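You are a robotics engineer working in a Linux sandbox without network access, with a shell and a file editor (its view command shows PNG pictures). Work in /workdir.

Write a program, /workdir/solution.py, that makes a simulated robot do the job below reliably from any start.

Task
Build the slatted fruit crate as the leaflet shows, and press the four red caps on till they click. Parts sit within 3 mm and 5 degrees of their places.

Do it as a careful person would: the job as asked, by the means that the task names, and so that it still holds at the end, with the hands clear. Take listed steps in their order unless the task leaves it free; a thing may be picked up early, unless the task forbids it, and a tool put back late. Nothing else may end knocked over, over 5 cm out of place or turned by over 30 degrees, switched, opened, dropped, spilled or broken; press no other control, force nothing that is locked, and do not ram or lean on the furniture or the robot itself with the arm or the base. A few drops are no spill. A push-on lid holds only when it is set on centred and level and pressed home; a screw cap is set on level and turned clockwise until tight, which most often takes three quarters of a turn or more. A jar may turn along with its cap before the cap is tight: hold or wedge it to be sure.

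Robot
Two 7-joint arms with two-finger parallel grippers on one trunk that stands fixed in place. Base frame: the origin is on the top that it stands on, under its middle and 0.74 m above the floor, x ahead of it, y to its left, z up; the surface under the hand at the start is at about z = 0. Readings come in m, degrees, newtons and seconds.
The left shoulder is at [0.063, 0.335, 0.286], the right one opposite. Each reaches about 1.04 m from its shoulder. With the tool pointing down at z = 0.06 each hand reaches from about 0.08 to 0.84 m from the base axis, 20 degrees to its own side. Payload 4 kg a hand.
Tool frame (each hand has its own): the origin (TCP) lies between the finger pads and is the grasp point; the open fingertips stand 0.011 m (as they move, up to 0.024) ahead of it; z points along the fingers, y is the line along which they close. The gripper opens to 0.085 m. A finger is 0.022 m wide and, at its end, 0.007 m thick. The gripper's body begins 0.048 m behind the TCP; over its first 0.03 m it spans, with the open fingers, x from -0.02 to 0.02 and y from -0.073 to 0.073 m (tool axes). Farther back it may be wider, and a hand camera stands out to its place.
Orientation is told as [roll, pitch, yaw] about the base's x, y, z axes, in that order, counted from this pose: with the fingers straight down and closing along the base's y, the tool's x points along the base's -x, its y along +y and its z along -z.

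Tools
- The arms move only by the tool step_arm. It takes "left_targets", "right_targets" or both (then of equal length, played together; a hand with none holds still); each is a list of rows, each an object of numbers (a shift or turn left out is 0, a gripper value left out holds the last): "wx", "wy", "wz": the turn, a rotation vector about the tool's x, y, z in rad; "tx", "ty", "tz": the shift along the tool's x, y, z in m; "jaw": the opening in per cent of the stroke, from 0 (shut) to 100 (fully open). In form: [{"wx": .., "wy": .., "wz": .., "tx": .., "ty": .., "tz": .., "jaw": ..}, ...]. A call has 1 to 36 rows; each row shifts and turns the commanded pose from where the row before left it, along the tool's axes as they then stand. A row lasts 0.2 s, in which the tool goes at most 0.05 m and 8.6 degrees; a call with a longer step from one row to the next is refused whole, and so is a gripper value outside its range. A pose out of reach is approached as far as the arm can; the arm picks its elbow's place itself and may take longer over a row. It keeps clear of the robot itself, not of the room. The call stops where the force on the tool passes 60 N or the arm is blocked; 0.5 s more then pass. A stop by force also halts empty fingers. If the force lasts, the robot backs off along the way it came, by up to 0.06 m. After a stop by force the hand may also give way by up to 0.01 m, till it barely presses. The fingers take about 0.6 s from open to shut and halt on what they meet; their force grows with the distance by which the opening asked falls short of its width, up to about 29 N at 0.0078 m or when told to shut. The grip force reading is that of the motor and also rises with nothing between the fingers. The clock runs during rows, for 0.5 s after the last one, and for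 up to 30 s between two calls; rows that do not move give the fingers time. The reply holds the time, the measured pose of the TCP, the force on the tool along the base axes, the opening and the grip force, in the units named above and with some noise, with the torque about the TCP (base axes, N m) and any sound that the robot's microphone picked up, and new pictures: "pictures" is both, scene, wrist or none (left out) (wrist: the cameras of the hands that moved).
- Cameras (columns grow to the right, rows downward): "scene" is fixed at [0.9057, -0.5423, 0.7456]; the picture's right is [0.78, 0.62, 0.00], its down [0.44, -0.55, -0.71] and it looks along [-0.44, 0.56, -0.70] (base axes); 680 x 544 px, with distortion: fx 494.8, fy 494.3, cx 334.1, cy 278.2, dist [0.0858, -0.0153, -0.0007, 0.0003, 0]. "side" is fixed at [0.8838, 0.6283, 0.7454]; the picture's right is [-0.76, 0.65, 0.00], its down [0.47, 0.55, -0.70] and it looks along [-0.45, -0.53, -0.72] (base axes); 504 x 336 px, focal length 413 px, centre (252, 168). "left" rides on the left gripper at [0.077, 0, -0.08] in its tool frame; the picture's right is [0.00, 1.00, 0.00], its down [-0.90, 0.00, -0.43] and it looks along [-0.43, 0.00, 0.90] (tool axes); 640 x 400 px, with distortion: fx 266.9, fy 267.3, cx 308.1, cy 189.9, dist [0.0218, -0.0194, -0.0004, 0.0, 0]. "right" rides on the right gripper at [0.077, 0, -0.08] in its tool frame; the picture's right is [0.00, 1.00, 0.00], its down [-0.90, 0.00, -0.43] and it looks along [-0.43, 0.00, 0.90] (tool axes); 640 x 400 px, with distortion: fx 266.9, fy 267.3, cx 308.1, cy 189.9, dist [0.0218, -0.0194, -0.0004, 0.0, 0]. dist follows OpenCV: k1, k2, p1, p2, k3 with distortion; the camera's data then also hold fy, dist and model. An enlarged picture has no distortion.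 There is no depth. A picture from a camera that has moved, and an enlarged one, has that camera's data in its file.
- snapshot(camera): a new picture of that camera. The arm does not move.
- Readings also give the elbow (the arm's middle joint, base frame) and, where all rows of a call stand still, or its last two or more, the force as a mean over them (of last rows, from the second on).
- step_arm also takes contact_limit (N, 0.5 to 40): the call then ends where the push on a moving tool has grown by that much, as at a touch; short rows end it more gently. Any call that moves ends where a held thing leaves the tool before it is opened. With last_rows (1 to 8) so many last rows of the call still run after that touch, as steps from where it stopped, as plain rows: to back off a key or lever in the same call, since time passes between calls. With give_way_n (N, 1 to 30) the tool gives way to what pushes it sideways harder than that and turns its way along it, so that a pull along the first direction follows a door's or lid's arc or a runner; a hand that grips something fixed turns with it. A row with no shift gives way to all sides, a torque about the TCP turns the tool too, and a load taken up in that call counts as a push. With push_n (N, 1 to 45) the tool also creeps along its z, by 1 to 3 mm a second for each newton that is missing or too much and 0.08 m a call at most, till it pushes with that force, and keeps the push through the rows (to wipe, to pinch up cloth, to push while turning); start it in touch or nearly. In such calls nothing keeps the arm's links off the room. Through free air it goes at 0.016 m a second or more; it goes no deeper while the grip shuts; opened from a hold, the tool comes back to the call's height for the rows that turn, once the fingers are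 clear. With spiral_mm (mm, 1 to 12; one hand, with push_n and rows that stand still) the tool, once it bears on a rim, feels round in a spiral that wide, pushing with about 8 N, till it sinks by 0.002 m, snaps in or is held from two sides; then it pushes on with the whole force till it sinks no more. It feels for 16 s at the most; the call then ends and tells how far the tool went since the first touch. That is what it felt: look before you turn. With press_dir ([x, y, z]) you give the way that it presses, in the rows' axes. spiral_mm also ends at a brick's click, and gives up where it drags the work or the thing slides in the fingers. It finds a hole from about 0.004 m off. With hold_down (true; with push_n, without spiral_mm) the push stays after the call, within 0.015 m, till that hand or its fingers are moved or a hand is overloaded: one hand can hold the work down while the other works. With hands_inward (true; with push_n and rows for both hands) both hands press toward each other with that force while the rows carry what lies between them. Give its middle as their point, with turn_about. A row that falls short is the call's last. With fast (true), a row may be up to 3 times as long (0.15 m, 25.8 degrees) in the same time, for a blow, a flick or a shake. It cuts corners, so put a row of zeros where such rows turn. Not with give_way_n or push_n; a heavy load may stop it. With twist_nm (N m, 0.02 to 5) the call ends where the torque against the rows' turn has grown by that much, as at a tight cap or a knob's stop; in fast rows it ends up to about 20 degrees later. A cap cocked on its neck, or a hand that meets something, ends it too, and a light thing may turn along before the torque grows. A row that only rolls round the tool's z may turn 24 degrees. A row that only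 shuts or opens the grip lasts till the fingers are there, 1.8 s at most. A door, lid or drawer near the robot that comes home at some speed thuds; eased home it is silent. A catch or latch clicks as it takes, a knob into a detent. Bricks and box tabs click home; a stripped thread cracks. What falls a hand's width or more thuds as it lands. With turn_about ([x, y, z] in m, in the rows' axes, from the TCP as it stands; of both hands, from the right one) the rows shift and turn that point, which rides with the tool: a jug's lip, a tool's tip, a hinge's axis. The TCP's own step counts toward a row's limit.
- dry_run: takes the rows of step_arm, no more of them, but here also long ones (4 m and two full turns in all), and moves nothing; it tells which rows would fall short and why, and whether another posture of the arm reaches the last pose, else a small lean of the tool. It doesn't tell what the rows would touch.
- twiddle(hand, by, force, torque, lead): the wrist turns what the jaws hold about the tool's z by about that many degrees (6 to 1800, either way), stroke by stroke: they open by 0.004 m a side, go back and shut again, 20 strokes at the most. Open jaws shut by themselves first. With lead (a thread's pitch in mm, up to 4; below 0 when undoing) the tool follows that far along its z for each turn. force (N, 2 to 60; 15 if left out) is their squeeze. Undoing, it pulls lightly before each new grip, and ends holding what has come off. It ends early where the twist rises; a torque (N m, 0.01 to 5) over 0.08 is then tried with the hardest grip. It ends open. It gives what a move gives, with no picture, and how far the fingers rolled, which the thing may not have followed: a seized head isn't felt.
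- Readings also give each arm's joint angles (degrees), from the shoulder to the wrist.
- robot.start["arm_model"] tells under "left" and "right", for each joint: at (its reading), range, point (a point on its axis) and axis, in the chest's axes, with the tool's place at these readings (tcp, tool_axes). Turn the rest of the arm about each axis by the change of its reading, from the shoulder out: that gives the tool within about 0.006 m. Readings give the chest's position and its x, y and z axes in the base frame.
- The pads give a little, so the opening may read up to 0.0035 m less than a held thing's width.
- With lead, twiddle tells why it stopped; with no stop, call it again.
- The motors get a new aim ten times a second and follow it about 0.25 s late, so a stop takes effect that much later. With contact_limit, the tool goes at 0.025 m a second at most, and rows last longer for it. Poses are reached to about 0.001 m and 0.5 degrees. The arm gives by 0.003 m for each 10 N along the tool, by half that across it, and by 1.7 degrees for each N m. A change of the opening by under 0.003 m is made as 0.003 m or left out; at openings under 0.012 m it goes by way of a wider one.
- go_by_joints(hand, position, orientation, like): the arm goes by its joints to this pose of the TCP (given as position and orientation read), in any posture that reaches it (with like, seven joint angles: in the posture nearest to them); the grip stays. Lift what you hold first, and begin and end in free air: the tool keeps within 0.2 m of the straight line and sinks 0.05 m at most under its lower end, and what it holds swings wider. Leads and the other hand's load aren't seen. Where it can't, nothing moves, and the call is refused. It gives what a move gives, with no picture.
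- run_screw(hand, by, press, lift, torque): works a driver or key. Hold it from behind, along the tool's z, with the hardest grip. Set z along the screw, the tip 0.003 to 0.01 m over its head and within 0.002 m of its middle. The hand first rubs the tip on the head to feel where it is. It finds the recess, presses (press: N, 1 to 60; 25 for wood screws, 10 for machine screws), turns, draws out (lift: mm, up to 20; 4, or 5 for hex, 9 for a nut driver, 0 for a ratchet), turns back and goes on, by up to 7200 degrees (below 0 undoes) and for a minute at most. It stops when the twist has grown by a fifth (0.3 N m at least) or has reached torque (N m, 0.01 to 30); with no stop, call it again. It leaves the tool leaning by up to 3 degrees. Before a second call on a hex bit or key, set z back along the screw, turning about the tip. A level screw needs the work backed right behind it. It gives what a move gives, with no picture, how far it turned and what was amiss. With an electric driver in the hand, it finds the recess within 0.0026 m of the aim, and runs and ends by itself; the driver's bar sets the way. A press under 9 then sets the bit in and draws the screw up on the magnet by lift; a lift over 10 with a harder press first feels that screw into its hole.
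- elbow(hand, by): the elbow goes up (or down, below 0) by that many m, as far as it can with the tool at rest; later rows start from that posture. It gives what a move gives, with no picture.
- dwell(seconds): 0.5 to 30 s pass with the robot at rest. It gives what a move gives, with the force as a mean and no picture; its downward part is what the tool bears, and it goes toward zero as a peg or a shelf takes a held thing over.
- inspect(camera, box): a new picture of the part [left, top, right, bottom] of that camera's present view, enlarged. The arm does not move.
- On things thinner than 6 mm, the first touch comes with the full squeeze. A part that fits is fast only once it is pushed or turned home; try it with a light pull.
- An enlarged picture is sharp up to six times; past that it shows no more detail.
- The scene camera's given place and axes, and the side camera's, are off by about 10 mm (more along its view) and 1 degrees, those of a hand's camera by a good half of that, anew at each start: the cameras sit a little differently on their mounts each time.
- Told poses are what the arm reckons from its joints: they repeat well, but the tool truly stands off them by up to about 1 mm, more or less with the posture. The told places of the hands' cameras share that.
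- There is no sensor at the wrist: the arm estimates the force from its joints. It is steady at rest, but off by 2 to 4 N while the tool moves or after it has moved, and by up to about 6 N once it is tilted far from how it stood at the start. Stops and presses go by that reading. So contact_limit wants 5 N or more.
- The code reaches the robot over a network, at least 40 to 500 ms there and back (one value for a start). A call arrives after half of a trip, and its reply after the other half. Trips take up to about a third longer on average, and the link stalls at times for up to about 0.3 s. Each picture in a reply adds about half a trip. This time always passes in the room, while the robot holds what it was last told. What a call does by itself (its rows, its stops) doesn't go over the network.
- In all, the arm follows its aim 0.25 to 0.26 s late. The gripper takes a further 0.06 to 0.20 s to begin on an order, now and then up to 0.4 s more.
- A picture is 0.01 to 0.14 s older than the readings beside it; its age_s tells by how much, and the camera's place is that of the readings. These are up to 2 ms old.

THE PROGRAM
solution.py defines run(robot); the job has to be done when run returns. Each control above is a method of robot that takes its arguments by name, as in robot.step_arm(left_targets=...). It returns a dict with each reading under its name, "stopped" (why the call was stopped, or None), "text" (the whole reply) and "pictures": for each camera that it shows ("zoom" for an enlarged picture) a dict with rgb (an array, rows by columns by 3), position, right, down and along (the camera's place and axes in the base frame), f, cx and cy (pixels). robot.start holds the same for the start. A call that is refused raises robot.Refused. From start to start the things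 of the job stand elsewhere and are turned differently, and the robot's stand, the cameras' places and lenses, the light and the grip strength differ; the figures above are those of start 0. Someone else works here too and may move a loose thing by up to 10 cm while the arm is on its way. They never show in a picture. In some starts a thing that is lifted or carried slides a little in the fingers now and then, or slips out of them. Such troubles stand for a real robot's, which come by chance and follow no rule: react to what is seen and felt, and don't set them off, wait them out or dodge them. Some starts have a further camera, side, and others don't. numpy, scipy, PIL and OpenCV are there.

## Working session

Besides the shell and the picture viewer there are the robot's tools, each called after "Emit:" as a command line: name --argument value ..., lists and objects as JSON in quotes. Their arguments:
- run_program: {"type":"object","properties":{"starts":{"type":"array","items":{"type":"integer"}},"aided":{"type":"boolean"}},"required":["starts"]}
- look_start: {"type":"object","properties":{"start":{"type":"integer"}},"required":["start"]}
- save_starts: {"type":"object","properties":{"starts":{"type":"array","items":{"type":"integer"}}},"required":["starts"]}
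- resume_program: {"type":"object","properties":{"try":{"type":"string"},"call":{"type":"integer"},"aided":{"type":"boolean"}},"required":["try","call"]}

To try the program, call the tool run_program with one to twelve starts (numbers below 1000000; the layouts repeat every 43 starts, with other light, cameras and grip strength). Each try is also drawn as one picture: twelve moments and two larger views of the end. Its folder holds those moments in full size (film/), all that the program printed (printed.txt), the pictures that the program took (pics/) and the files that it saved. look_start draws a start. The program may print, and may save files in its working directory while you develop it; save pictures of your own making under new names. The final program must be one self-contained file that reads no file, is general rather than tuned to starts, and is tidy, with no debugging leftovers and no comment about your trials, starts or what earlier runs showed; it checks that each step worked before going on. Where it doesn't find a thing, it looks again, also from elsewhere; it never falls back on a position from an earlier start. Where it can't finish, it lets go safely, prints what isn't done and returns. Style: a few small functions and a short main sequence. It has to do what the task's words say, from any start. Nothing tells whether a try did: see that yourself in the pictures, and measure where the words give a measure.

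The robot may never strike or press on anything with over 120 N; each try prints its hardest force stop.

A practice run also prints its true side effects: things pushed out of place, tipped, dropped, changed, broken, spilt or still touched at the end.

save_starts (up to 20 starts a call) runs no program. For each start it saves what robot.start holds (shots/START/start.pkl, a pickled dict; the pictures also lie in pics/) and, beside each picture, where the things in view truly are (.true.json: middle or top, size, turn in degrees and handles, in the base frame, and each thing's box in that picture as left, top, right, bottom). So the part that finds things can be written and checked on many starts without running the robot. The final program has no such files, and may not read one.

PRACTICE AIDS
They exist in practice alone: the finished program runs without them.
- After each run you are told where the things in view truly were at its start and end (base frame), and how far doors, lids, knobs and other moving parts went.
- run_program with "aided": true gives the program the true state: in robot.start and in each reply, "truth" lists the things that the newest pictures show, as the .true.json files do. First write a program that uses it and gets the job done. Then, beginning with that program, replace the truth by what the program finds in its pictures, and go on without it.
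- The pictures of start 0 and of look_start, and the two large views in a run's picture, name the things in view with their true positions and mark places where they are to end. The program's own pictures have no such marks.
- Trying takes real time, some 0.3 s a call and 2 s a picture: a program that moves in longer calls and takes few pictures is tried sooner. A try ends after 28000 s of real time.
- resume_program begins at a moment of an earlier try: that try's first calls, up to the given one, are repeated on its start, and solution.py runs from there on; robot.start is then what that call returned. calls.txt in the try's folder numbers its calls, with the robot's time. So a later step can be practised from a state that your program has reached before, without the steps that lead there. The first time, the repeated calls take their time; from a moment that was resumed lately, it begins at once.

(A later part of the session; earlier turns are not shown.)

```bash
cd /workdir && ls && ls src dev && cat mk fin && wc -l src/*
```

```text
E
L
dev
fin
mk
mont.py
old
pics
runs
shots
showL.py
solution.py
src
start0
tools_list.py
v
dev:
E.pkl
M.pkl
base0.py
base1.py
base2.py
drop.py
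drop1.py
ed.py
gather.py
hooks.py
known1.pkl
known13.pkl
known14.pkl
known16.pkl
known23.pkl
known29.pkl
known3.pkl
known7.pkl
known8.pkl
lib.py
m1.py
m2.py
meas.py
names.py
sh.py
stop4.py
t1.py
t10.py
t11.py
t12.py
t13.py
t14.py
t15.py
t16.py
t17.py
t18.py
t2.py
t3.py
t4.py
t5.py
t6.py
t7.py
t8.py
t9.py
x1.py
x2.py
x3.py
x4.py

src:
10_geometry.py
20_shapes.py
25_models.py
30_vision.py
40_search.py
50_robot.py
60_plan.py
70_bench.py
80_work.py
90_job.py
#!/bin/bash
cd /workdir; cat src/*.py "$@" dev/hooks.py > solution.py; python3 dev/names.py solution.py; mkdir -p old/bak; tar cf old/bak/$(date +%d%H%M%S).tar src
#!/bin/bash
# the final program: the sources without their log and show lines
cd /workdir; out=${1:-solution.py}; cat src/*.py | grep -Ev '^\s+(log|show)\(' > $out; python3 dev/names.py $out; python3 -m py_compile $out; rm -rf __pycache__; wc -l $out; awk 'length>120 {print FILENAME": "FNR": "$0}' $out
   82 src/10_geometry.py
  114 src/20_shapes.py
   50 src/25_models.py
  185 src/30_vision.py
  161 src/40_search.py
  135 src/50_robot.py
  148 src/60_plan.py
  205 src/70_bench.py
  177 src/80_work.py
  127 src/90_job.py
 1384 total
```

```bash
cd /workdir && cat src/50_robot.py src/60_plan.py
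```

```text
# ---------------------------------------------------------------- the robot

MOUNT = pose((77, 0, -80), (0, -25.47, 0)) @ turned(z=90)
WRIST, REACH = 309.5, 728  # From the TCP to the wrist, and at most from there to the shoulder.
CLEAR = 135  # Nothing on the table but the leaflet is as high as this.


def rows_between(a, b, step):
    """The rows that take the tool from one pose to another, and one more in which it comes to rest."""
    start, end = stance(a), stance(b)
    shift, yaw, lean = (norm(e - s) for s, e in zip(start, end))
    shares = np.linspace(0, 1, 2 + int(max(shift / step, (yaw + lean) / 8)))
    way = [hanging(*(s + share * (e - s) for s, e in zip(start, end))) for share in shares]
    steps = [twist(inv(p) @ q) * np.repeat((0.001, np.pi / 180), 3) for p, q in zip(way, way[1:])]
    return [dict(zip(("tx", "ty", "tz", "wx", "wy", "wz"), s.tolist())) for s in steps] + [{}]


def camera_pose(picture):
    axes = Rotation.from_matrix(np.c_[picture["right"], picture["down"], picture["along"]])
    return pose(1000 * np.array(picture["position"]), axes.as_rotvec(degrees=True))


class Camera:
    """A camera, fixed or riding on a hand, that truly sits off its told pose by some error."""

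    def __init__(self, robot, name, hands, carrier=None):
        self.robot, self.name, self.hands, self.carrier = robot, name, hands, carrier
        self.whole = View(robot.start["pictures"][name], camera_pose(robot.start["pictures"][name]))
        self.white, self.error = self.whole.table_colour(), pose()
        self.told = self.whole.pose

    def look(self, points=None):
        """A new view, enlarged round the points if there are any."""
        if self.carrier:
            self.told = self.carrier.pose @ MOUNT
        self.whole.pose = self.told @ self.error
        low, high = np.zeros(2), self.whole.size
        if points is not None:
            pixels = np.clip(self.whole.project(points), low, high)
            half = np.clip((np.ptp(pixels, axis=0) / high).max() + 0.05, 1 / 6, 1) * high / 2
            middle = np.clip((pixels.min(0) + pixels.max(0)) / 2, half, high - half)
            low, high = middle - half, middle + half
        picture = self.robot.inspect(camera=self.name, box=np.r_[low, high].astype(int).tolist())["pictures"]["zoom"]
        bodies = [Thing(gripper(round(hand.width), hand is not self.carrier), hand.pose) for hand in self.hands]
        return View(picture, self.whole.pose, self.white, bodies)


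class Hand:
    def __init__(self, robot, name, side):
        self.robot, self.name, self.side = robot, name, side
        self.camera = self.load = self.hold = None
        self.clicked, self.mishaps = False, []
        self.shoulder = 1000 * np.add(robot.start["chest position"], robot.start["arm_model"][name]["point"][1])
        self.read(robot.start)

    def read(self, reply):
        turn = Rotation.from_euler("xyz", reply[f"{self.name}_orientation"], degrees=True)
        now = pose(1000 * np.array(reply[f"{self.name}_position"]), turn.as_rotvec(degrees=True)) @ turned(y=180)
        if self.load:
            self.load.pose = now @ inv(self.pose) @ self.load.pose
        self.pose, self.width = now, 1000 * reply[f"{self.name}_width"]
        self.force, self.elbow = np.array(reply[f"{self.name}_ft_force"]), reply[f"{self.name}_elbow"]
        self.stopped = reply["stopped"] or ""
        self.clicked |= bool(re.search("heard:.*(click|snap)", reply["text"]))

    def play(self, rows, **options):
        for first in range(0, len(rows), 36):
            self.read(self.robot.step_arm(**{f"{self.name}_targets": rows[first:first + 36]}, **options))
            if self.load and (self.width < self.hold.grip.width - 4.5 or "left the tool" in self.stopped):
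                lost, self.load = self.load, None
                self.jaw(self.hold.opening)
                raise Setback(f"the {lost.shape.name} slipped out of the fingers")
            if self.stopped:
                break

    def unwind(self):
        """Rolls the wrist from where it starts to the middle of its range."""
        arm = self.robot.start["arm_model"][self.name]
        self.play([{"wz": -np.radians(arm["at"][6]) * np.dot(arm["axis"][6], self.pose[:3, 2]) / 12}] * 12)

    def jaw(self, width):
        self.play([{"jaw": width / 0.85}, {}, {}])

    def move(self, *way, step=40, **options):
        """Goes through the poses and tells whether it was not stopped."""
        self.play([row for a, b in zip((self.pose, *way), way) for row in rows_between(a, b, step)] + [{}], **options)
        return not self.stopped

    def arrive(self, *way, **options):
        """Goes through the poses, and makes up for what it is off at the last."""
        for leg in (way, way[-1:], way[-1:]):
            if not self.move(*leg, **options) or norm(self.force) > 15:
                break
            if abs(twist(inv(way[-1]) @ self.pose)).max() < 3:
                return
            log("short", self.name, twist(inv(way[-1]) @ self.pose), *stance(way[-1]))
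        raise Setback(f"the {self.name} arm did not get through")

    def travel(self, tool):
        """Goes up, across and down to a pose, so that the hand and its load pass over everything."""
        points = gripper(round(self.width)).points
        if self.load:
            points = np.r_[points, apply(inv(self.pose), self.load.corners)]
        ends = self.pose, tool
        height = max(CLEAR + end[2, 3] - apply(end, points)[:, 2].min() for end in ends)
        self.arrive(*(raised(end, max(height - end[2, 3], 0)) for end in ends))
        if self.side * self.elbow[1] > self.elbow[2]:  # It has swung out low, toward the furniture.
            self.read(self.robot.elbow(hand=self.name, by=0.1))
            log("ELBOW", self.elbow)
        if height > tool[2, 3]:
            self.arrive(tool, step=5, contact_limit=12)

    def carrying(self, place):
        """The tool pose that has the load in this pose."""
        return place @ inv(self.load.pose) @ self.pose

    def stretch(self, tool):
        return apply(tool, -WRIST * UP) - self.shoulder

    def within_reach(self, tool):
        out = self.stretch(tool)
        return pose(unit(out * (1, 1, 0)) * min(REACH - 35 - norm(out), 0) * 1.1) @ tool

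    def strain(self, tool, steepest=42):
        """How awkward a pose is for the arm, with the way up from it; infinite if it cannot be taken."""
        (_, yaw, lean), out = stance(tool), self.stretch(raised(tool, max(220 - tool[2, 3], 0)))
        roll = yaw - heading(out)
        if norm(lean) > steepest or abs(yaw) > 125 or abs(roll) > 145 or not 280 < norm(out) < REACH:
            return np.inf
        offs = [twist(inv(tool) @ mishap) for mishap in self.mishaps]
        failed = sum(norm(off[:2]) < 20 and norm(off[3:]) < 20 for off in offs)
        wrist = (norm(lean) / 15) ** 2 + (yaw / 110) ** 4 + (roll / 120) ** 4
        return wrist + 2 * (norm(out) / REACH) ** 40 + 5 * failed


# ---------------------------------------------------------------- choosing grips

Grip = namedtuple("Grip", "cost pose width")
Hold = namedtuple("Hold", "cost hand grip opening")
Plan = namedtuple("Plan", "cost part first last meeting")
Seat = namedtuple("Seat", "shape pose depth drop", defaults=[0])  # A part goes in by depth, the last drop by itself.


def grips(width, tips, turn=pose()):
    """Grips across a model's y, or a turned y; a tip is the fingertips' x and z, their slant and a cost."""
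    return [Grip(cost, turn @ pose((x, 0, z), (0, slant, 0)) @ pose(fingertip(width) * UP, (180, 0, 0)), width)
            for x, z, slant, cost in tips]


def side_slat_grips(in_view):
    """From above, where the camera sees the slat's end if it can be, or by the edges when it lies flat."""
    spots = [(in_view + shift, abs(shift) / 10) for shift in (0, 25, -25, -50)]
    return (grips(6, [(x, z, slant, cost + z / 3) for x, cost in spots for z in (-5, 5) for slant in SLANTS])
            + grips(30, [(x, -1.8, 0, abs(x) / 20) for x in (0, 18, -18, 36, -36)], turned(x=90)))


SLANTS = 0, 12, -12, 24, -24, 35, -35
CAP_TIPS = [(0, 0, 0, 4), *((-slant / 7, -5 + abs(slant) / 5.5, slant, 0) for slant in SLANTS)]
GRIPS = {
    LONG_SLAT: side_slat_grips(30),
    FLOOR_SLAT: grips(32, [(x, z, slant, abs(x) / 15 + z / 2) for x in (0, 25, -25, 50, -50) for z in (-7, -1.5)
                           for slant in SLANTS[:3]]) + grips(8, [(x, 3, 0, 2) for x in (0, 50, -50)], turned(x=90)),
    END_SLAT: side_slat_grips(2),
    POST: grips(26, [(0, z, slant, z / 5) for z in (16, 28) for slant in SLANTS])
    + grips(26, [(x * side, z, slant * side, 5 + x / 4 + abs(z) / 20) for side in (1, -1) for z in (-25, -10, 5, 25)
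                 for x, slant in ((-8, 70), (-8, 90), (-8, 110), (-8, 130), (4.5, 90), (8, 90))]),
    CAP: grips(36, CAP_TIPS) + grips(36, CAP_TIPS, turned(x=180))
    + grips(36, [(-8 * side, 0, slant * side, 3) for side in (1, -1) for slant in (70, 90, 110)]),
}
PRESSES = grips(0, [(-10 * np.sign(slant), 7 + abs(slant) / 5.5, slant, 5 * bool(slant)) for slant in SLANTS])


def tops(part):
    """Level poses on top of the part and square to it, however it lies, each with a cost and its width there."""
    lengthwise = heading(max((part.pose[:2, :3] * part.shape.bounds[1]).T, key=norm))
    for yaw, along in product(lengthwise + np.arange(0, 360, 90), (0, 30, -30, 60, -60)):
        level = inv(part.pose) @ pose(part.at, yaw * UP) @ pose((along, 0, 0))
        points = apply(inv(level), part.shape.points)
        points = points[abs(points[:, 0]) < 12]
        if len(points) and np.ptp(points[:, 0]) > 16:
            (_, right, _), (_, left, top) = points.min(0), points.max(0)
            yield level @ pose((0, (left + right) / 2, top)), abs(along) / 10, round(left - right)


def pinches(part):
    return [grip for top, cost, width in tops(part) if width < 45 for depth in (20, 12, 7, 4.5)
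            for grip in grips(width, [(0, -depth, 0, cost + 30 / depth + width / 2)], top)]


def touches(part):
    return [grip for top, cost, _ in tops(part) for lean in 15 * SIDEWAYS
            for grip in grips(0, [(0, norm(lean) / 6, 0, cost + norm(lean) / 5)], top @ turned(*lean))]


def way_out(part, others):
    """The shift that takes a lying part clear of what stands round it, and farthest from what is tall."""
    points = np.vstack([thing.points for thing in others if thing is not part])
    points = points[points[:, 2] > part.points[:, 2].min() + 3]
    heights, shift = (points - part.at) * UP, np.zeros(3)

    def tightness(shift):
        return norm(np.maximum(18 + heights[:, 2] / 3 - part.gap(points - heights - shift), 0))

    for _ in range(15):
        shift = min(shift + 3 * SIDEWAYS, key=tightness)
    return shift


def cheapest(choices):
    return min((c for c in choices if c and c.cost < np.inf), key=lambda c: c.cost, default=None)


def crowding(thing, obstacles):
    rooms = np.array([clearance(thing, obstacle) for obstacle in obstacles])
    return np.inf if rooms.min() < 0.6 else (6 / rooms - 1).sum()


def headroom(thing, other, shift=0):
    """The least room between the two while the first, shifted if asked, goes straight up."""
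    return min(clearance(Thing(thing.shape, pose(shift + z * UP) @ thing.pose), other) for z in range(4, 100, 6))


def lying_over(thing, others, margin=-2):
    return [other for other in others if other is not thing and headroom(thing, other) < margin]


def best_hold(hand, grip, part, obstacles):
    """The easiest way for the hand to have this grip on the part, if there is any."""
    best, turns = None, [turn @ grip.pose for turn in part.shape.alike]
    for strain, k in sorted((grip.cost + hand.strain(part.pose @ turn), k) for k, turn in enumerate(turns)):
        for opening, cost in ((grip.width + play, strain + 18 / play) for play in (12, 6, 4)):
            if cost < (best.cost if best else np.inf):
                tool = part.pose @ turns[k] @ pose((fingertip(grip.width) - fingertip(opening)) * UP)
                cost += crowding(Thing(gripper(opening), tool), [thing for thing in obstacles if thing is not part])
                best = cheapest([best, Hold(cost, hand, grip._replace(pose=turns[k]), opening)])
    return best


def meeting(shape, first, last):
    """Poses in mid-air in which two hands have these holds on one part, if there are any."""
    for turn in shape.alike:
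        tools = first.grip.pose, turn @ last.grip.pose
        up, left = unit(-tools[0][:3, 2] - tools[1][:3, 2]), unit(tools[1][:3, 2] - tools[0][:3, 2]) * first.hand.side
        place = pose((500, 0, 230))
        place[:3, :3] = np.cross(left, up), left, up
        bodies = [Thing(gripper(hold.grip.width + 12), place @ tool) for hold, tool in zip((first, last), tools)]
        if (60 < angle(tools[0][:3, 2], tools[1][:3, 2]) < 140 and clearance(*bodies) > 4
                and all(hold.hand.strain(body.pose, 70) < np.inf for hold, body in zip((first, last), bodies))):
            return [body.pose for body in bodies]
    return None


def holds(hands, part, obstacles):
    every = {(hand, k): best_hold(hand, grip, part, obstacles)
             for hand in hands for k, grip in enumerate(GRIPS[part.shape])}
    return {key: hold for key, hold in every.items() if hold}


def best_plan(hands, part, goal, obstacles):
    """The easiest way to get the part to the goal, in one hand or by passing it to the other."""
    obstacles = [thing for thing in obstacles if thing is not part]
    plans = [Plan(first.cost + last.cost + 12 * (a != b), part, first, last, None) for (a, first), (b, last)
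             in product(holds(hands, part, obstacles).items(), holds(hands, goal, obstacles).items())
             if a == b or first.hand is not last.hand]
    for plan in sorted(plans, key=lambda plan: plan.cost):
        if plan.first.hand is plan.last.hand:
            return plan
        if tools := meeting(goal.shape, plan.first, plan.last):
            return plan._replace(meeting=tools)
    return None


def ring(z):
    return [*(Seat(END_SLAT, pose((x, 0, z), (0, 0, 90)), 121 - z) for x in (-115, 115)),
            *(Seat(LONG_SLAT, pose((0, y, z)), 121 - z) for y in (-87, 87))]


CORNERS = list(product((-115, 115), (-87, 87)))
SEATS = [*(Seat(FLOOR_SLAT, pose((x, 0, 16), (0, 0, 90)), 8, 4) for x in (-75, -25, 25, 75)),
         *(Seat(POST, pose((x, y, 58)), 14) for x, y in CORNERS), *ring(40), *ring(80),
         *(Seat(CAP, pose((x, y, 108)), 9) for x, y in CORNERS)]
```

```bash
cd /workdir && cat src/70_bench.py src/80_work.py
```

```text
# ---------------------------------------------------------------- keeping track of the bench

def wall(name, place, *spans):
    return Thing(Shape(name, "table", [box(*spans)], step=100), place)


class Bench:
    """The robot, and what is known of the things before it."""

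    def __init__(self, robot):
        self.hands = [Hand(robot, "right", -1), Hand(robot, "left", 1)]
        for hand in self.hands:
            hand.camera = Camera(robot, hand.name, self.hands, hand)
            hand.unwind()
        self.scene = Camera(robot, "scene", self.hands)
        self.frame = Thing(FRAME, search(FRAME, Hull([self.scene.look()]).field("brown"), FLAT))
        self.fitted, self.clicked, self.trays, self.loose = {}, {}, [], []

    @property
    def crate(self):
        return [self.frame, *self.fitted.values()]

    @property
    def parts(self):
        return [*self.fitted.values(), *self.loose]

    @property
    def things(self):
        return self.crate + self.trays + self.loose

    @property
    def extent(self):
        corners = np.vstack([thing.corners for thing in (self.frame, *self.trays)])
        return np.array([corners.min(0), corners.max(0)])

    @property
    def table(self):
        """The space over the table."""
        return self.extent + box((-90, 45), 360, (0, 130))

    @property
    def walls(self):
        low, high = self.extent
        return [wall("leaflet", pose((low[0] - 10, (low + high)[1] / 2, 0), (0, -18, 0)), (-300, 0), 600, (0, 280)),
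                wall("furniture", pose((500, high[1] + 220, 0)), 1000, (0, 300), (0, 300))]

    @property
    def obstacles(self):
        return [*self.things, *self.walls, wall("table", pose(), 3000, 3000, (-100, 0))]

    def beyond(self, points):
        """How far the points are off the table, or within the leaflet or the furniture."""
        return np.max([gap([self.table], points), *(-wall.gap(points) for wall in self.walls)], 0)

    def missing(self):
        return [shape for shape in GRIPS for _ in range(4 - sum(thing.shape is shape for thing in self.things))]

    def undone(self):
        return [number for number, seat in enumerate(SEATS)
                if number not in self.fitted or (seat.shape is CAP and not self.clicked.get(number))]

    def goal(self, seat):
        """The part as it is to sit; slats and caps go by their posts, which have some play."""
        goal = Thing(seat.shape, self.frame.pose @ seat.pose)
        tops = np.array([apply(inv(goal.pose) @ post.pose, 43 * UP) for post in self.crate
                         if post.shape is POST and seat.pose[2, 3] > 20 and clearance(goal, post) < 3])
        if len(tops) and seat.shape is not POST:
            slope = np.polyfit(tops[:, 0], tops[:, 1], 1)[0] if len(tops) == 2 else 0
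            goal.pose = goal.pose @ pose(tops.mean(0) * (1, 1, 0), np.degrees(slope) * UP)
        return goal

    def easiest(self, choice, part):
        """The easiest hold on the part with any of the grips, if there is one."""
        obstacles = self.obstacles
        return cheapest(best_hold(hand, grip, part, obstacles) for grip in choice for hand in self.hands)

    def hand_for(self, spot):
        return min(self.hands, key=lambda hand: norm(hand.shoulder - spot))

    def park(self, *, but=None):
        for hand in self.hands:
            rest = hanging((450, self.frame.at[1] + 510 * hand.side, 420))
            if hand is not but and norm(twist(inv(rest) @ hand.pose)) > 50:
                hand.travel(rest)


def look_around(bench, hand, spot, points=None, height=210, lean=0):
    """Views of a spot from three sides, clear of the leaflet, the other hand and the furniture."""
    bench.park(but=hand)
    sides, views = [(-80, 70, 90), (70, 0, 0), (-80, -70, -90)], []
    span = bench.frame.at[1] + hand.side * np.array([-330, 440])
    for x, y, yaw in sides[::1 if stance(hand.pose)[1] > 0 else -1]:
        at = max(spot[0] + x, 370), np.clip(spot[1] + y, span.min(), span.max()), height
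        hand.travel(hand.within_reach(hanging(at, yaw, (-lean * np.sign(yaw), 0))))
        if hand.width < 80 and not hand.load:
            hand.jaw(85)
        views.append(hand.camera.look(points))
    return views


def find_crate(bench, views, *freedoms):
    """Brings the crate's model, flat on the table, to where the views show the frame."""
    ahead, reaches = bench.frame.pose[:3, 0], (8, 2)
    place = pose(bench.frame.at * (1, 1, 0), heading(ahead) * UP)
    if agreement(bench.frame, views, bench.things, spread=1.5) < SURE:
        place, reaches = search(FRAME, Hull(views).field("brown"), FLAT), (25, 25, 8, 2)
        place = place @ turned(z=180 * (place[:3, 0] @ ahead < 0))
        log("searched", twist(inv(bench.frame.pose) @ place))
    change = place @ inv(bench.frame.pose)
    for thing in bench.crate:
        thing.pose = change @ thing.pose
    for reach in reaches:
        adjust([bench.frame], views, [flat_freedom(bench.crate, 10), *freedoms], bench.things, reach)


def calibrate_hand(bench, hand, views):
    """Finds how the hand's camera truly sits, from its views of the frame."""
    told = views[0].pose @ inv(hand.camera.error)
    find_crate(bench, views, Freedom(views, 6, 1))
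    log("calibrate", hand.name, twist(inv(told) @ views[0].pose), agreement(bench.frame, views, bench.crate))
    if agreement(bench.frame, views, bench.crate) < SURE:
        raise Setback(f"the {hand.name} camera does not find the frame")
    hand.camera.error = inv(told) @ views[0].pose


def calibrate_scene(bench):
    """Finds where the scene camera truly is, from the things that the hands' cameras have measured."""
    view = bench.scene.look(grid(*bench.extent.T))
    if agreement(bench.frame, [view], bench.things, spread=1.5) < SURE:
        view.pose = pose(bench.frame.at - search(FRAME, Hull([view]).field("brown"), FLAT)[:3, 3]) @ view.pose
    for reach in (25, 8, 2):
        adjust(bench.things, [view], [Freedom([view], 20, 2)], reach=reach)
    bench.scene.error = inv(bench.scene.told) @ view.pose
    log("scene", twist(bench.scene.error), agreement(bench.frame, [view], bench.things))
    show("scene", [view], bench.things)


def take_stock(bench, hull):
    for shape in dict.fromkeys(bench.missing()):
        while shape in bench.missing() and (part := find_part(shape, hull, bench.things, bench.beyond)):
            if seats := [number for number, seat in enumerate(SEATS) if sits(bench, part, seat)]:
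                bench.fitted[seats[0]] = bench.goal(SEATS[seats[0]])
            else:
                bench.loose.append(part)


def tray_stands_free(view, spot):
    """Whether a view from high up shows enough of the tray at the spot for a hand to go down over it."""
    labels = view.labels[view.pixels(spot + grid(range(-170, 170, 5), range(-150, 150, 5), [0]))]
    log("blue", np.mean(labels == LABEL["blue"]), len(labels))
    return np.sum(labels == LABEL["blue"]) >= 0.06 * len(labels)


def survey(bench):
    """Finds everything afresh: the crate and what sits in it, the trays and the loose parts."""
    beside = {hand: (30, 285 * hand.side, 0) for hand in bench.hands}
    if not (bench.trays or all(tray_stands_free(hand.camera.look(), bench.frame.at + beside[hand]) for hand in beside)):
        raise Setback("a tray is covered")
    views, bench.trays, bench.loose = [], [], []
    for hand in bench.hands:
        own = look_around(bench, hand, bench.frame.at, height=190, lean=18)
        own += look_around(bench, hand, bench.frame.at + beside[hand])
        calibrate_hand(bench, hand, own)
        views += own
    hull = Hull(views)
    for _ in range(2):
        things, slats = find_tray(hull, bench.things)
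        bench.trays, bench.loose = bench.trays + things, bench.loose + slats
    take_stock(bench, hull)
    if check_crate(bench, views):
        take_stock(bench, hull)
    for spot in bench.frame.at + [(110, 390, 0), (170, 200, 0), (-60, 370, 0), (170, -200, 0), (40, -400, 0)]:
        if bench.missing():
            views += look_around(bench, bench.hand_for(spot), spot)
            take_stock(bench, Hull(views))
    show("survey", views, bench.things)
    log("MISSING" if bench.missing() else "all found", [shape.name for shape in bench.missing()])
    calibrate_scene(bench)


def sits(bench, part, seat, leeway=1):
    """Whether the part is within 3 mm and 5 degrees of the seat."""
    allowed = np.array([3, 3, 3, 5, 5, np.inf if part.shape is CAP else 5]) * leeway
    offs = [twist(inv(bench.frame.pose @ seat.pose) @ part.pose @ turn) / allowed for turn in part.shape.alike]
    return part.shape is seat.shape and any(max(norm(off[:3]), norm(off[3:])) < 1 for off in offs)


def check_crate(bench, views):
    """Measures the crate and returns the parts that are not in their seats, which no longer count as fitted.

    Earlier parts have passed before and are partly hidden by now, so their measures get more leeway.
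    """
    find_crate(bench, views)
    amiss = []
    for number, part in list(bench.fitted.items()):
        adjust([part], views, [Freedom([part], 1, 1)], bench.things)
        log("check", number, agreement(part, views, bench.things), twist(inv(bench.frame.pose @ SEATS[number].pose) @ part.pose))
        least, leeway = 0.25 if part.shape is POST else 0.42, 1 if number == max(bench.fitted) else 2
        if agreement(part, views, bench.things) < least or not sits(bench, part, SEATS[number], leeway):
            amiss.append(bench.fitted.pop(number))
        elif part.shape is not POST:
            part.pose = bench.goal(SEATS[number]).pose
    return amiss


# ---------------------------------------------------------------- handling parts

SLIDES = [*(pose(z * UP) for z in (0, 8, -8, 16)), pose((8, 0, 0)), pose((-8, 0, 0)), turned(y=8), turned(y=-8)]
AIMS = 0.6 * np.array([(0, 0), (0, 0), (1, 0), (-1, 0), (0, 1), (0, -1), (1, 1), (-1, -1), (1, -1), (-1, 1)])


def measure_load(hand, views, others=()):
    """Fits the part in the hand; it is taken to have slid or swivelled between the pads only if that fits better."""
    part, pads = hand.load, hand.pose @ pose(12 * UP)

    def fitter(sag=5, swivel=5):
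        adjust([part], views, [Freedom([part], (5, 0.5, sag), (0.4, swivel, 0.2), pads)], others, reach=6)
        return agreement(part, views, others)

    slid = [pads @ slide @ inv(pads) @ part.pose for slide in SLIDES]
    score, firm = fitter(sag=0.7, swivel=60 / part.shape.bounds.max()), part.pose
    if best_fit(part, slid, fitter) < score + 0.04:
        part.pose = firm
    return agreement(part, views, others)


def grasp(bench, part, hold):
    hand = hold.hand
    hand.jaw(hold.opening)
    hand.travel(part.pose @ hold.grip.pose @ pose(-45 * UP))
    view = hand.camera.look(part.corners)
    adjust([part], [view], [Freedom([part], (2, 2, 0.1), 0.01, view.pose)], bench.things)
    log("grasp", part.shape.name, part.at, agreement(part, [view], bench.things))
    show("grasp", [view], [part], bench.things)
    if agreement(part, [view], bench.things, spread=1) < 0.35:
        raise Setback(f"the {part.shape.name} is no longer where it was")
    tool = part.pose @ hold.grip.pose
    if not hand.move(tool, step=3, contact_limit=8):
        hand.move(hand.pose @ pose(-1.5 * UP))
    if norm(hand.pose[:3, 3] - tool[:3, 3]) > 5:
        raise Setback(f"the fingers are blocked on their way to the {part.shape.name}")
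    hand.jaw(0)
    if hand.width < hold.grip.width - 3:
        hand.jaw(hold.opening)
        raise Setback(f"the fingers missed the {part.shape.name}")
    hand.load, hand.hold, part.pose = part, hold, hand.pose @ inv(hold.grip.pose)


def pick_up(bench, part, hold):
    """Lifts the part a little, and draws it away from the crate where it would brush against that."""
    hand = hold.hand
    bench.park(but=hand)
    grasp(bench, part, hold)
    shift = max(25 * UP + 6 * SIDEWAYS, key=lambda shift: min(headroom(part, thing, shift) for thing in bench.crate))
    if not hand.move(raised(hand.pose, 25), raised(pose(shift) @ hand.pose, 5), step=4, contact_limit=10):
        release(hand)
        raise Setback(f"the {part.shape.name} is caught on something")


def touch(bench, part, hold):
    """Sets the shut fingers on the part, and tells whether they felt it."""
    bench.park(but=hold.hand)
    hold.hand.jaw(0)
    hold.hand.travel(raised(part.pose @ hold.grip.pose, 10))
    return lower(hold.hand, 16, 1, contact_limit=6) > 3


def slide(bench, part, hold, shift):
    hand = hold.hand
    if touch(bench, part, hold):
        hand.move(hand.pose, pose(shift) @ hand.pose, step=2, push_n=7)
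    log("slid", hand.pose[:3, 3], hand.force)
    hand.move(raised(hand.pose, 30), step=8)


def release(hand):
    hand.load = None
    hand.jaw(hand.hold.opening)
    hand.move(hand.pose @ pose(-45 * UP), step=8)


def pass_over(bench, plan):
    giver, taker = plan.first.hand, plan.last.hand
    giver.travel(plan.meeting[0])
    taker.jaw(plan.last.grip.width + 14)
    taker.travel(plan.meeting[1] @ pose(-80 * UP))
    views = [hand.camera.look(plan.part.corners) for hand in (giver, taker)]
    measure_load(giver, views)
    show("pass", views, [plan.part])
    grip = plan.last.grip._replace(pose=plan.first.grip.pose @ inv(plan.meeting[0]) @ plan.meeting[1])
    grasp(bench, plan.part, plan.last._replace(grip=grip, opening=grip.width + 14))
    release(giver)


def lower(hand, by, step, **options):
    """Lowers the hand, and tells how much of the way is left."""
    aim = raised(hand.pose, -by)
    hand.move(aim, step=step, **options)
    log("lower", by, twist(inv(aim) @ hand.pose)[:3], hand.force)
    return hand.pose[2, 3] - aim[2, 3]


def set_down(bench, hand):
    """Puts the part in the hand down on a free spot of the table."""
    part, (low, high) = hand.load, bench.table
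    others = [thing for thing in bench.things + bench.walls if thing is not part]
    foot, body = pose((*part.at[:2], part.points[:, 2].min())), Thing(gripper(hand.hold.opening), hand.pose)
    spots = grid(np.arange(low[0] + 200, high[0] - 65, 35), np.arange(low[1] + 90, high[1] - 80, 35), [0])

    def room(shift):
        moved = [Thing(thing.shape, shift @ thing.pose) for thing in (part, body)]
        to_edge = np.minimum(moved[0].corners - low, high - moved[0].corners)[:, :2].min()
        return min(to_edge - 15, *(clearance(a, b, 50) for a in moved for b in others))

    shift = min((pose(spot, yaw * UP) @ inv(foot) for spot in spots for yaw in (0, 90, -90)),
                key=lambda shift: hand.strain(shift @ hand.pose, 70) - room(shift))
    log("set_down", part.shape.name, (shift @ part.pose)[:3, 3], room(shift))
    bench.park(but=hand)
    hand.travel(raised(shift @ hand.pose, 30))
    lower(hand, 31, 1.5, contact_limit=5)
    release(hand)


def sight(bench, hand, seat):
    """Measures the part in the hand against the crate, from the hand's camera and from the scene camera."""
    part, goal = hand.load, bench.goal(seat)
    points = np.r_[part.corners, apply(raised(goal.pose, seat.depth), grid(*(seat.shape.bounds.T + (-20, 20))))]
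    views = [hand.camera.look(points), bench.scene.look(points)]
    posts = [Freedom([post], (0.2, 0.2, 0.05), 0.2) for post in bench.crate if post.shape is POST]
    scene = Freedom(views[1:], (2, 2, 0.5), 0.01)
    adjust(bench.crate, views, [flat_freedom(bench.crate, 1, 0.5), scene, *posts], bench.things, reach=3)
    score = measure_load(hand, views, bench.things)
    log("sight", part.shape.name, "slip", twist(inv(hand.pose) @ part.pose @ hand.hold.grip.pose), np.array([agreement(t, [v], bench.things) for t in (part, bench.frame) for v in views]))
    show("sight", views, [part, *bench.crate], bench.things)
    if max(agreement(thing, views, bench.things) for thing in bench.crate) < SURE:
        find_crate(bench, look_around(bench, hand, bench.frame.at, height=230))
        return False
    return score > 0.4


def offsets(part, place):
    """How far the part's lower corners are from where they would be in this pose."""
    return (part.corners - apply(place, part.shape.corners))[part.corners[:, 2] < part.at[2]]


def line_up(hand, place):
    """The arm lands a little differently each time: lands again till the load is well over its place."""
    for tries in range(1, 20):
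        off = offsets(hand.load, place)[:, :2]
        log("line_up", round(norm(off, axis=1).max(), 2), twist(inv(place) @ hand.load.pose))
        if norm(off, axis=1).max() < 0.25 + 0.02 * tries:
            break
        askew = np.ptp(off, axis=0).max() > 0.3 + 0.02 * tries
        tool = pose((*-0.6 * off.mean(0), 0)) @ hand.pose
        tool[:3, :3] = turned(z=0.6 * askew * twist(place @ inv(hand.load.pose))[5])[:3, :3] @ tool[:3, :3]
        hand.move(raised(tool, 4) @ pose((2, 2, 0), askew * UP), tool)


def insert(bench, hand, seat, turn):
    """Sets the part in the hand into its seat; turn is the way round that it is to sit."""
    def place(height, aim=(0, 0)):
        return pose((*aim, height)) @ bench.goal(seat).pose @ turn

    for aim in AIMS:
        hand.travel(hand.carrying(place(seat.depth + 25)))
        if not sight(bench, hand, seat):
            continue
        hand.move(*(hand.carrying(place(seat.depth + over)) for over in (25, 3)), step=4, contact_limit=10)
        if not sight(bench, hand, seat) or abs(offsets(hand.load, place(seat.depth + 3))).max() > 3:
            log("AGAIN")
            continue
        body = Thing(gripper(hand.hold.grip.width + 2), hand.carrying(place(seat.drop)))
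        if min(clearance(body, thing) for thing in bench.crate) < 0:
            raise Setback(f"the {seat.shape.name} has slid too far in the fingers")
        line_up(hand, place(seat.depth + 3, aim))
        if lower(hand, 7, 1, contact_limit=6) < 1.5:
            if seat.drop or lower(hand, hand.load.at[2] - place(-1)[2, 3], 2, contact_limit=10) < 5:
                return
        log("RETRY")
    raise Setback(f"the {seat.shape.name} does not go into its seat")
```

```bash
cd /workdir && cat src/90_job.py src/10_geometry.py
```

```text
# ---------------------------------------------------------------- the job

PATIENCE = 8  # So many attempts may end at the same step.


def examine(bench, hand, part):
    """Measures a loose part from close by."""
    views = look_around(bench, hand, part.at, apply(part.pose, grid(*(part.shape.bounds.T + (-15, 15)))))
    score = recognise(part, views, bench.things)
    show("close", views, [part], bench.things)
    if score < SURE:
        raise Setback(f"the {part.shape.name} is no longer where it was")


def make_room(bench, parts):
    """Takes the first of the parts that can be moved to a free spot, or else slides it into the open."""
    for part in parts:
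        if not lying_over(part, bench.parts) and (hold := bench.easiest(pinches(part), part)):
            log("MAKE ROOM", part.shape.name, part.at, hold.cost, hold.opening)
            pick_up(bench, part, hold._replace(grip=hold.grip._replace(width=6)))
            return set_down(bench, hold.hand)
        shift = way_out(part, bench.things)
        if norm(shift) > 5 and np.ptp(part.points[:, 2]) < 39 and (hold := bench.easiest(touches(part), part)):
            log("MAKE ROOM by sliding", part.shape.name, part.at, shift, *stance(part.pose @ hold.grip.pose))
            return slide(bench, part, hold, shift)


def choose_plan(bench, goal):
    """Finds a way to bring a part to the goal; where there is none, it makes room instead."""
    in_the_way = lying_over(goal, bench.loose, 3 if holds(bench.hands, goal, bench.obstacles) else 40)
    parts = [part for part in in_the_way or bench.loose if part.shape is goal.shape]
    rough = {part: best_plan(bench.hands, part, goal, bench.obstacles) for part in parts}
    for part in sorted(parts, key=lambda part: rough[part].cost if rough[part] else np.inf):
        examine(bench, rough[part].first.hand if rough[part] else bench.hand_for(part.at), part)
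        plan = best_plan(bench.hands, part, goal, bench.obstacles)
        if plan and len(in_the_way) < 2 and not lying_over(part, bench.parts):
            return plan
    neighbours = [thing for room in (3, 20) for part in in_the_way + parts for thing in bench.loose
                  if clearance(thing, part, room) < room]
    make_room(bench, dict.fromkeys(in_the_way + parts + neighbours))
    raise Setback(f"there is no way to get a {goal.shape.name} to its seat")


def fit_part(bench, number):
    seat = SEATS[number]
    goal = Thing(seat.shape, raised(bench.goal(seat).pose, seat.drop))
    plan = choose_plan(bench, goal)
    log("plan", number, plan.cost, [(h.hand.name, h.opening, *stance(t.pose @ h.grip.pose)) for h, t in ((plan.first, plan.part), (plan.last, goal))])
    pick_up(bench, plan.part, plan.first)
    if plan.meeting:
        pass_over(bench, plan)
    hand = plan.last.hand
    hand.clicked = False
    bench.park(but=hand)
    insert(bench, hand, seat, plan.last.grip.pose @ inv(hand.hold.grip.pose))
    hand.hold = plan.last
    release(hand)
    bench.loose.remove(plan.part)
    bench.fitted[number], bench.clicked[number] = bench.goal(seat), hand.clicked
    look_over_crate(bench, hand)


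def press_cap(bench, number):
    """Presses a cap with the shut fingers, harder and harder till it clicks."""
    cap = bench.fitted[number]
    hold = bench.easiest(PRESSES, cap)
    if not hold:
        raise Setback("a cap is out of reach")
    hand = hold.hand
    hand.clicked = False
    if touch(bench, cap, hold):
        for _ in range(20):
            if not hand.clicked and hand.force[2] < 50:
                lower(hand, 3, 1)
    bench.clicked[number] = hand.clicked
    hand.move(raised(hand.pose, 60), step=8)
    look_over_crate(bench, hand)
    if not hand.clicked:
        raise Setback("a cap does not click")


def look_over_crate(bench, hand):
    views = look_around(bench, hand, bench.frame.at, np.vstack([thing.corners for thing in bench.crate]), height=230)
    amiss = check_crate(bench, views)
    show("check", views, bench.crate + amiss, bench.things)
    if amiss:
        raise Setback(f"a {amiss[0].shape.name} is not in its seat")


def clear_hands(bench):
    for hand in bench.hands:
        if hand.load:
            set_down(bench, hand)
    bench.park()


def build(bench):
    """Finds everything, and takes the steps that are left in the leaflet's order."""
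    clear_hands(bench)
    survey(bench)
    for _ in range(2 * len(SEATS)):
        for number in bench.undone()[:1]:
            (press_cap if number in bench.fitted else fit_part)(bench, number)


def attempt(robot, bench, work):
    """Does the work and tells whether it went through; the hands shun the poses in which it did not."""
    try:
        work(bench)
        return True
    except (Setback, robot.Refused) as setback:
        print(f"Setback: {setback}")
        for hand in bench.hands:
            hand.mishaps.append(hand.pose)
        return False


def run(robot):
    bench, attempts = Bench(robot), Counter()
    while bench.undone() and attempts[len(bench.undone())] < PATIENCE:
        attempt(robot, bench, build)
        attempts[len(bench.undone())] += 1
    if not any(attempt(robot, bench, clear_hands) for _ in range(3)):
        print("Not done: the hands are not clear")
    for name, count in Counter(SEATS[number].shape.name for number in bench.undone()).items():
        print(f"Not done: {count} of the 4 {name}s")
    log("DONE" if not bench.undone() else "UNDONE", bench.undone())
"""Builds the slatted fruit crate. Lengths are in mm, angles in degrees, poses are 4 x 4 matrices.

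Every part is a model made of boxes and discs. The models are found by their colour and measured by
their edges; a part in the hand is lined up with its seat in pictures that show both.
"""
import re
from collections import Counter, namedtuple
from functools import cache
from itertools import combinations, product

import cv2
import numpy as np
from numpy.linalg import inv, norm
from scipy import ndimage
from scipy.spatial.transform import Rotation


class Setback(Exception):
    """A step did not work out."""


# ---------------------------------------------------------------- poses

def pose(at=(0, 0, 0), turn=(0, 0, 0)):
    result = np.eye(4)
    result[:3, :3] = Rotation.from_rotvec(np.array(turn, float), degrees=True).as_matrix()
    result[:3, 3] = at
    return result


def turned(x=0, y=0, z=0):
    return pose(turn=(x, y, z))


def raised(place, by):
    return pose((0, 0, by)) @ place


def twist(place):
    """The shift and the rotation vector of a pose."""
    return np.r_[place[:3, 3], Rotation.from_matrix(place[:3, :3]).as_rotvec(degrees=True)]


def apply(place, points):
    return np.asarray(points) @ place[:3, :3].T + place[:3, 3]


def unit(vectors):
    return vectors / np.maximum(norm(vectors, axis=-1, keepdims=True), 1e-9)


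def dot(a, b):
    return (a * b).sum(-1)


def angle(a, b):
    return np.degrees(np.arctan2(norm(np.cross(a, b)), np.dot(a, b)))


def heading(way):
    return np.degrees(np.arctan2(way[1], way[0]))


def grid(*axes):
    return np.stack(np.meshgrid(*axes, indexing="ij"), -1).reshape(-1, len(axes))


UP, SIDEWAYS = np.array([0, 0, 1.0]), grid((0, 1, -1), (0, 1, -1), [0])


def hanging(at, yaw=0, lean=(0, 0)):
    """A tool pose with the fingers down, the camera toward yaw, and then leant about base x and y."""
    return pose(at, (*lean, 0)) @ turned(z=yaw) @ turned(x=180)


def stance(tool):
    """The place, yaw and lean of a tool pose."""
    lean = unit(np.cross(UP, -tool[:3, 2])) * angle(UP, -tool[:3, 2])
    yaw = heading(apply(pose(turn=-lean), tool[:3, 0]))
    return tool[:3, 3], (yaw + 165) % 360 - 165, lean[:2]
```

```bash
cd /workdir && cat dev/ed.py dev/hooks.py dev/drop1.py E L && ls runs | tail -30
```

```text
def sub(f, a, b):
    f='/workdir/src/'+f if '/' not in f else f
    s=open(f).read()
    if a not in s:
        print('ALREADY' if b in s else 'MISSING', f, a[:60].replace('\n','|')); return
    if b and a in b and b in s: print('ALREADY',f); return
    assert s.count(a)==1,('ambiguous',a)
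    open(f,'w').write(s.replace(a,b))

def between(f,a,b,new):
    f='/workdir/src/'+f; s=open(f).read(); i=s.index(a); j=s.index(b,i) if b else len(s); open(f,'w').write(s[:i]+new+s[j:])


import pickle as _pk, time as _time, traceback as _tb
np.set_printoptions(precision=2, suppress=True, linewidth=220, legacy='1.25')
_S = dict(n=0, t=0, f=None)
def log(*a):
    print(f"[{_S['n']} {_S['t']:.0f}s]", *[round(float(x), 2) if isinstance(x, float) else x for x in a], file=_S['f'], flush=True)
def show(tag, views, things, others=()):
    pack = lambda ts: [(t.shape.name, t.pose.copy()) for t in ts]
    _pk.dump(dict(n=_S['n'], tag=tag, things=pack(things), others=pack([t for t in others if t not in things]),
                  views=[(v.n, v.pose.copy(), v.white, v.state) for v in views]), _S['p']); _S['p'].flush()
class _Robot:
    def __init__(s, robot): s.r, s.start, s.Refused = robot, robot.start, robot.Refused
    def __getattr__(s, name):
        def call(**kw):
            r = getattr(s.r, name)(**kw); _S['n'] += 1; _S['t'] = r.get('t', _S['t'])
            if 'left_joint angles' in r: print(_S['n'], *r['left_joint angles'], *r['right_joint angles'], *r['left_position'], *r['right_position'], *r['left_elbow'], *r['right_elbow'], file=_S['j'], flush=True)
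            extra = [l for l in r['text'].split('\n') if not l.startswith(('left', 'right', 'chest', 't:', 'stopped'))]
            if name != 'inspect' and (r['stopped'] or extra): log('  reply', (r['stopped'] or '').split(';')[0].replace('the force on the tool changed by as much as was asked','contact'), *extra)
            return r
        return call
_look = Camera.look
def _look2(self, points=None):
    v = _look(self, points); v.n, v.white = _S['n'], self.white
    v.state = [(h.pose.copy(), h.width, h is not self.carrier) for h in self.hands]
    return v
Camera.look = _look2
_jaw = Hand.jaw
def _jaw2(self, w):
    _jaw(self, w)
    if w == 0: log('  jaw', self.name, self.width, self.force)
    elif abs(self.width - w) > 1: log('  JAW OFF', self.name, w, self.width)
Hand.jaw = _jaw2
_init = Setback.__init__
def _init2(self, *a): _init(self, *a); log('SETBACK', *a)
Setback.__init__ = _init2
_run = run
def run(robot):
    _S['f'], _S['p'] = open('log.txt', 'w'), open('shows.pkl', 'wb'); t = _time.time(); _S['j'] = open('joints.txt', 'w')
    try: _run(_Robot(robot))
    except Exception as e: log(_tb.format_exc()); print('CRASH', repr(e)[:150])
    log('end', round(_time.time() - t), 'real s; cpu', round(_time.process_time()))


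# dev only: let parts fall at random moments of the carry
_D = dict(rng=None, left=None, count=0, plan=None)
_fit_part = fit_part
def fit_part(bench, number):
    if _D['rng'] is None:
        _D['rng'] = r = np.random.default_rng(int(abs(bench.frame.at[1]) * 10))
        _D["plan"] = {int(r.choice([0,1,2,3,4,5,6,7,9,11,13,15,16,17,18,19,16,17,18,19]))}
        log('DROP PLAN', _D['plan'])
    _D['number'] = number
    _fit_part(bench, number)
_travel = Hand.travel
def _travel2(self, tool):
    if self.load and _D['plan'] and _D['number'] in _D['plan'] and self.load.shape is SEATS[_D['number']].shape:
        _D['plan'].discard(_D['number']); _D['left'] = _D['rng'].uniform(0, 0.9)
    _travel(self, tool)
Hand.travel = _travel2
_play = Hand.play
def _play2(self, rows, **options):
    if _D['left'] is not None:
        k, _D['left'] = int(_D['left'] * len(rows)), None
        lost, self.load = self.load, None
        _play(self, rows[:k] + [{}, {}, {'jaw': self.hold.opening / 0.85}, {}, {}])
        log('DROPPED', lost.shape.name, self.pose[:3, 3])
        raise Setback(f"the {lost.shape.name} slipped out of the fingers")
    _play(self, rows, **options)
Hand.play = _play2
#!/bin/bash
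for d in $(ls -dv /workdir/runs/$1_start*); do echo "== $(basename $d)"; W=${W:-110} /workdir/L $(basename $d) | grep -E "SETBACK|MISSING|DROPPED|MAKE ROOM|set_down|RETRY|heard: [^s]|JAW|DONE|Error|\] end|caught.*ef" | uniq -f1 -c | sed -E 's/^ +1 //; s/^ +/x/' | head -${N:-14}; done
#!/bin/bash
# L run from to [exclude-regex]
d=$(ls -d /workdir/runs/*$1 | tail -1)
awk -v a=${2:-0} -v b=${3:-99999} '{ if ($1 ~ /^\[[0-9]+$/) n=substr($1,2)+0; if (n>=a && n<=b) print }' $d/log.txt | grep -Ev "${4:-line_up}" | sed -E 's/array//g; s/  +/ /g; s/\[ /[/g; s/([0-9]\.[0-9]{2})[0-9]+/\1/g; s/ [0-9]+s\]/]/' | cut -c1-${W:-170}
024_start66
024_start9
025_start23
025_start24
025_start25
025_start26
025_start27
025_start28
025_start29
025_start43
025_start53
025_start55
025_start56
025_start63
026_start28
026_start29
027_start20
028_start106
028_start45
028_start57
028_start58
028_start59
028_start62
028_start64
028_start65
028_start67
028_start70
028_start71
028_start72
029_start57
```

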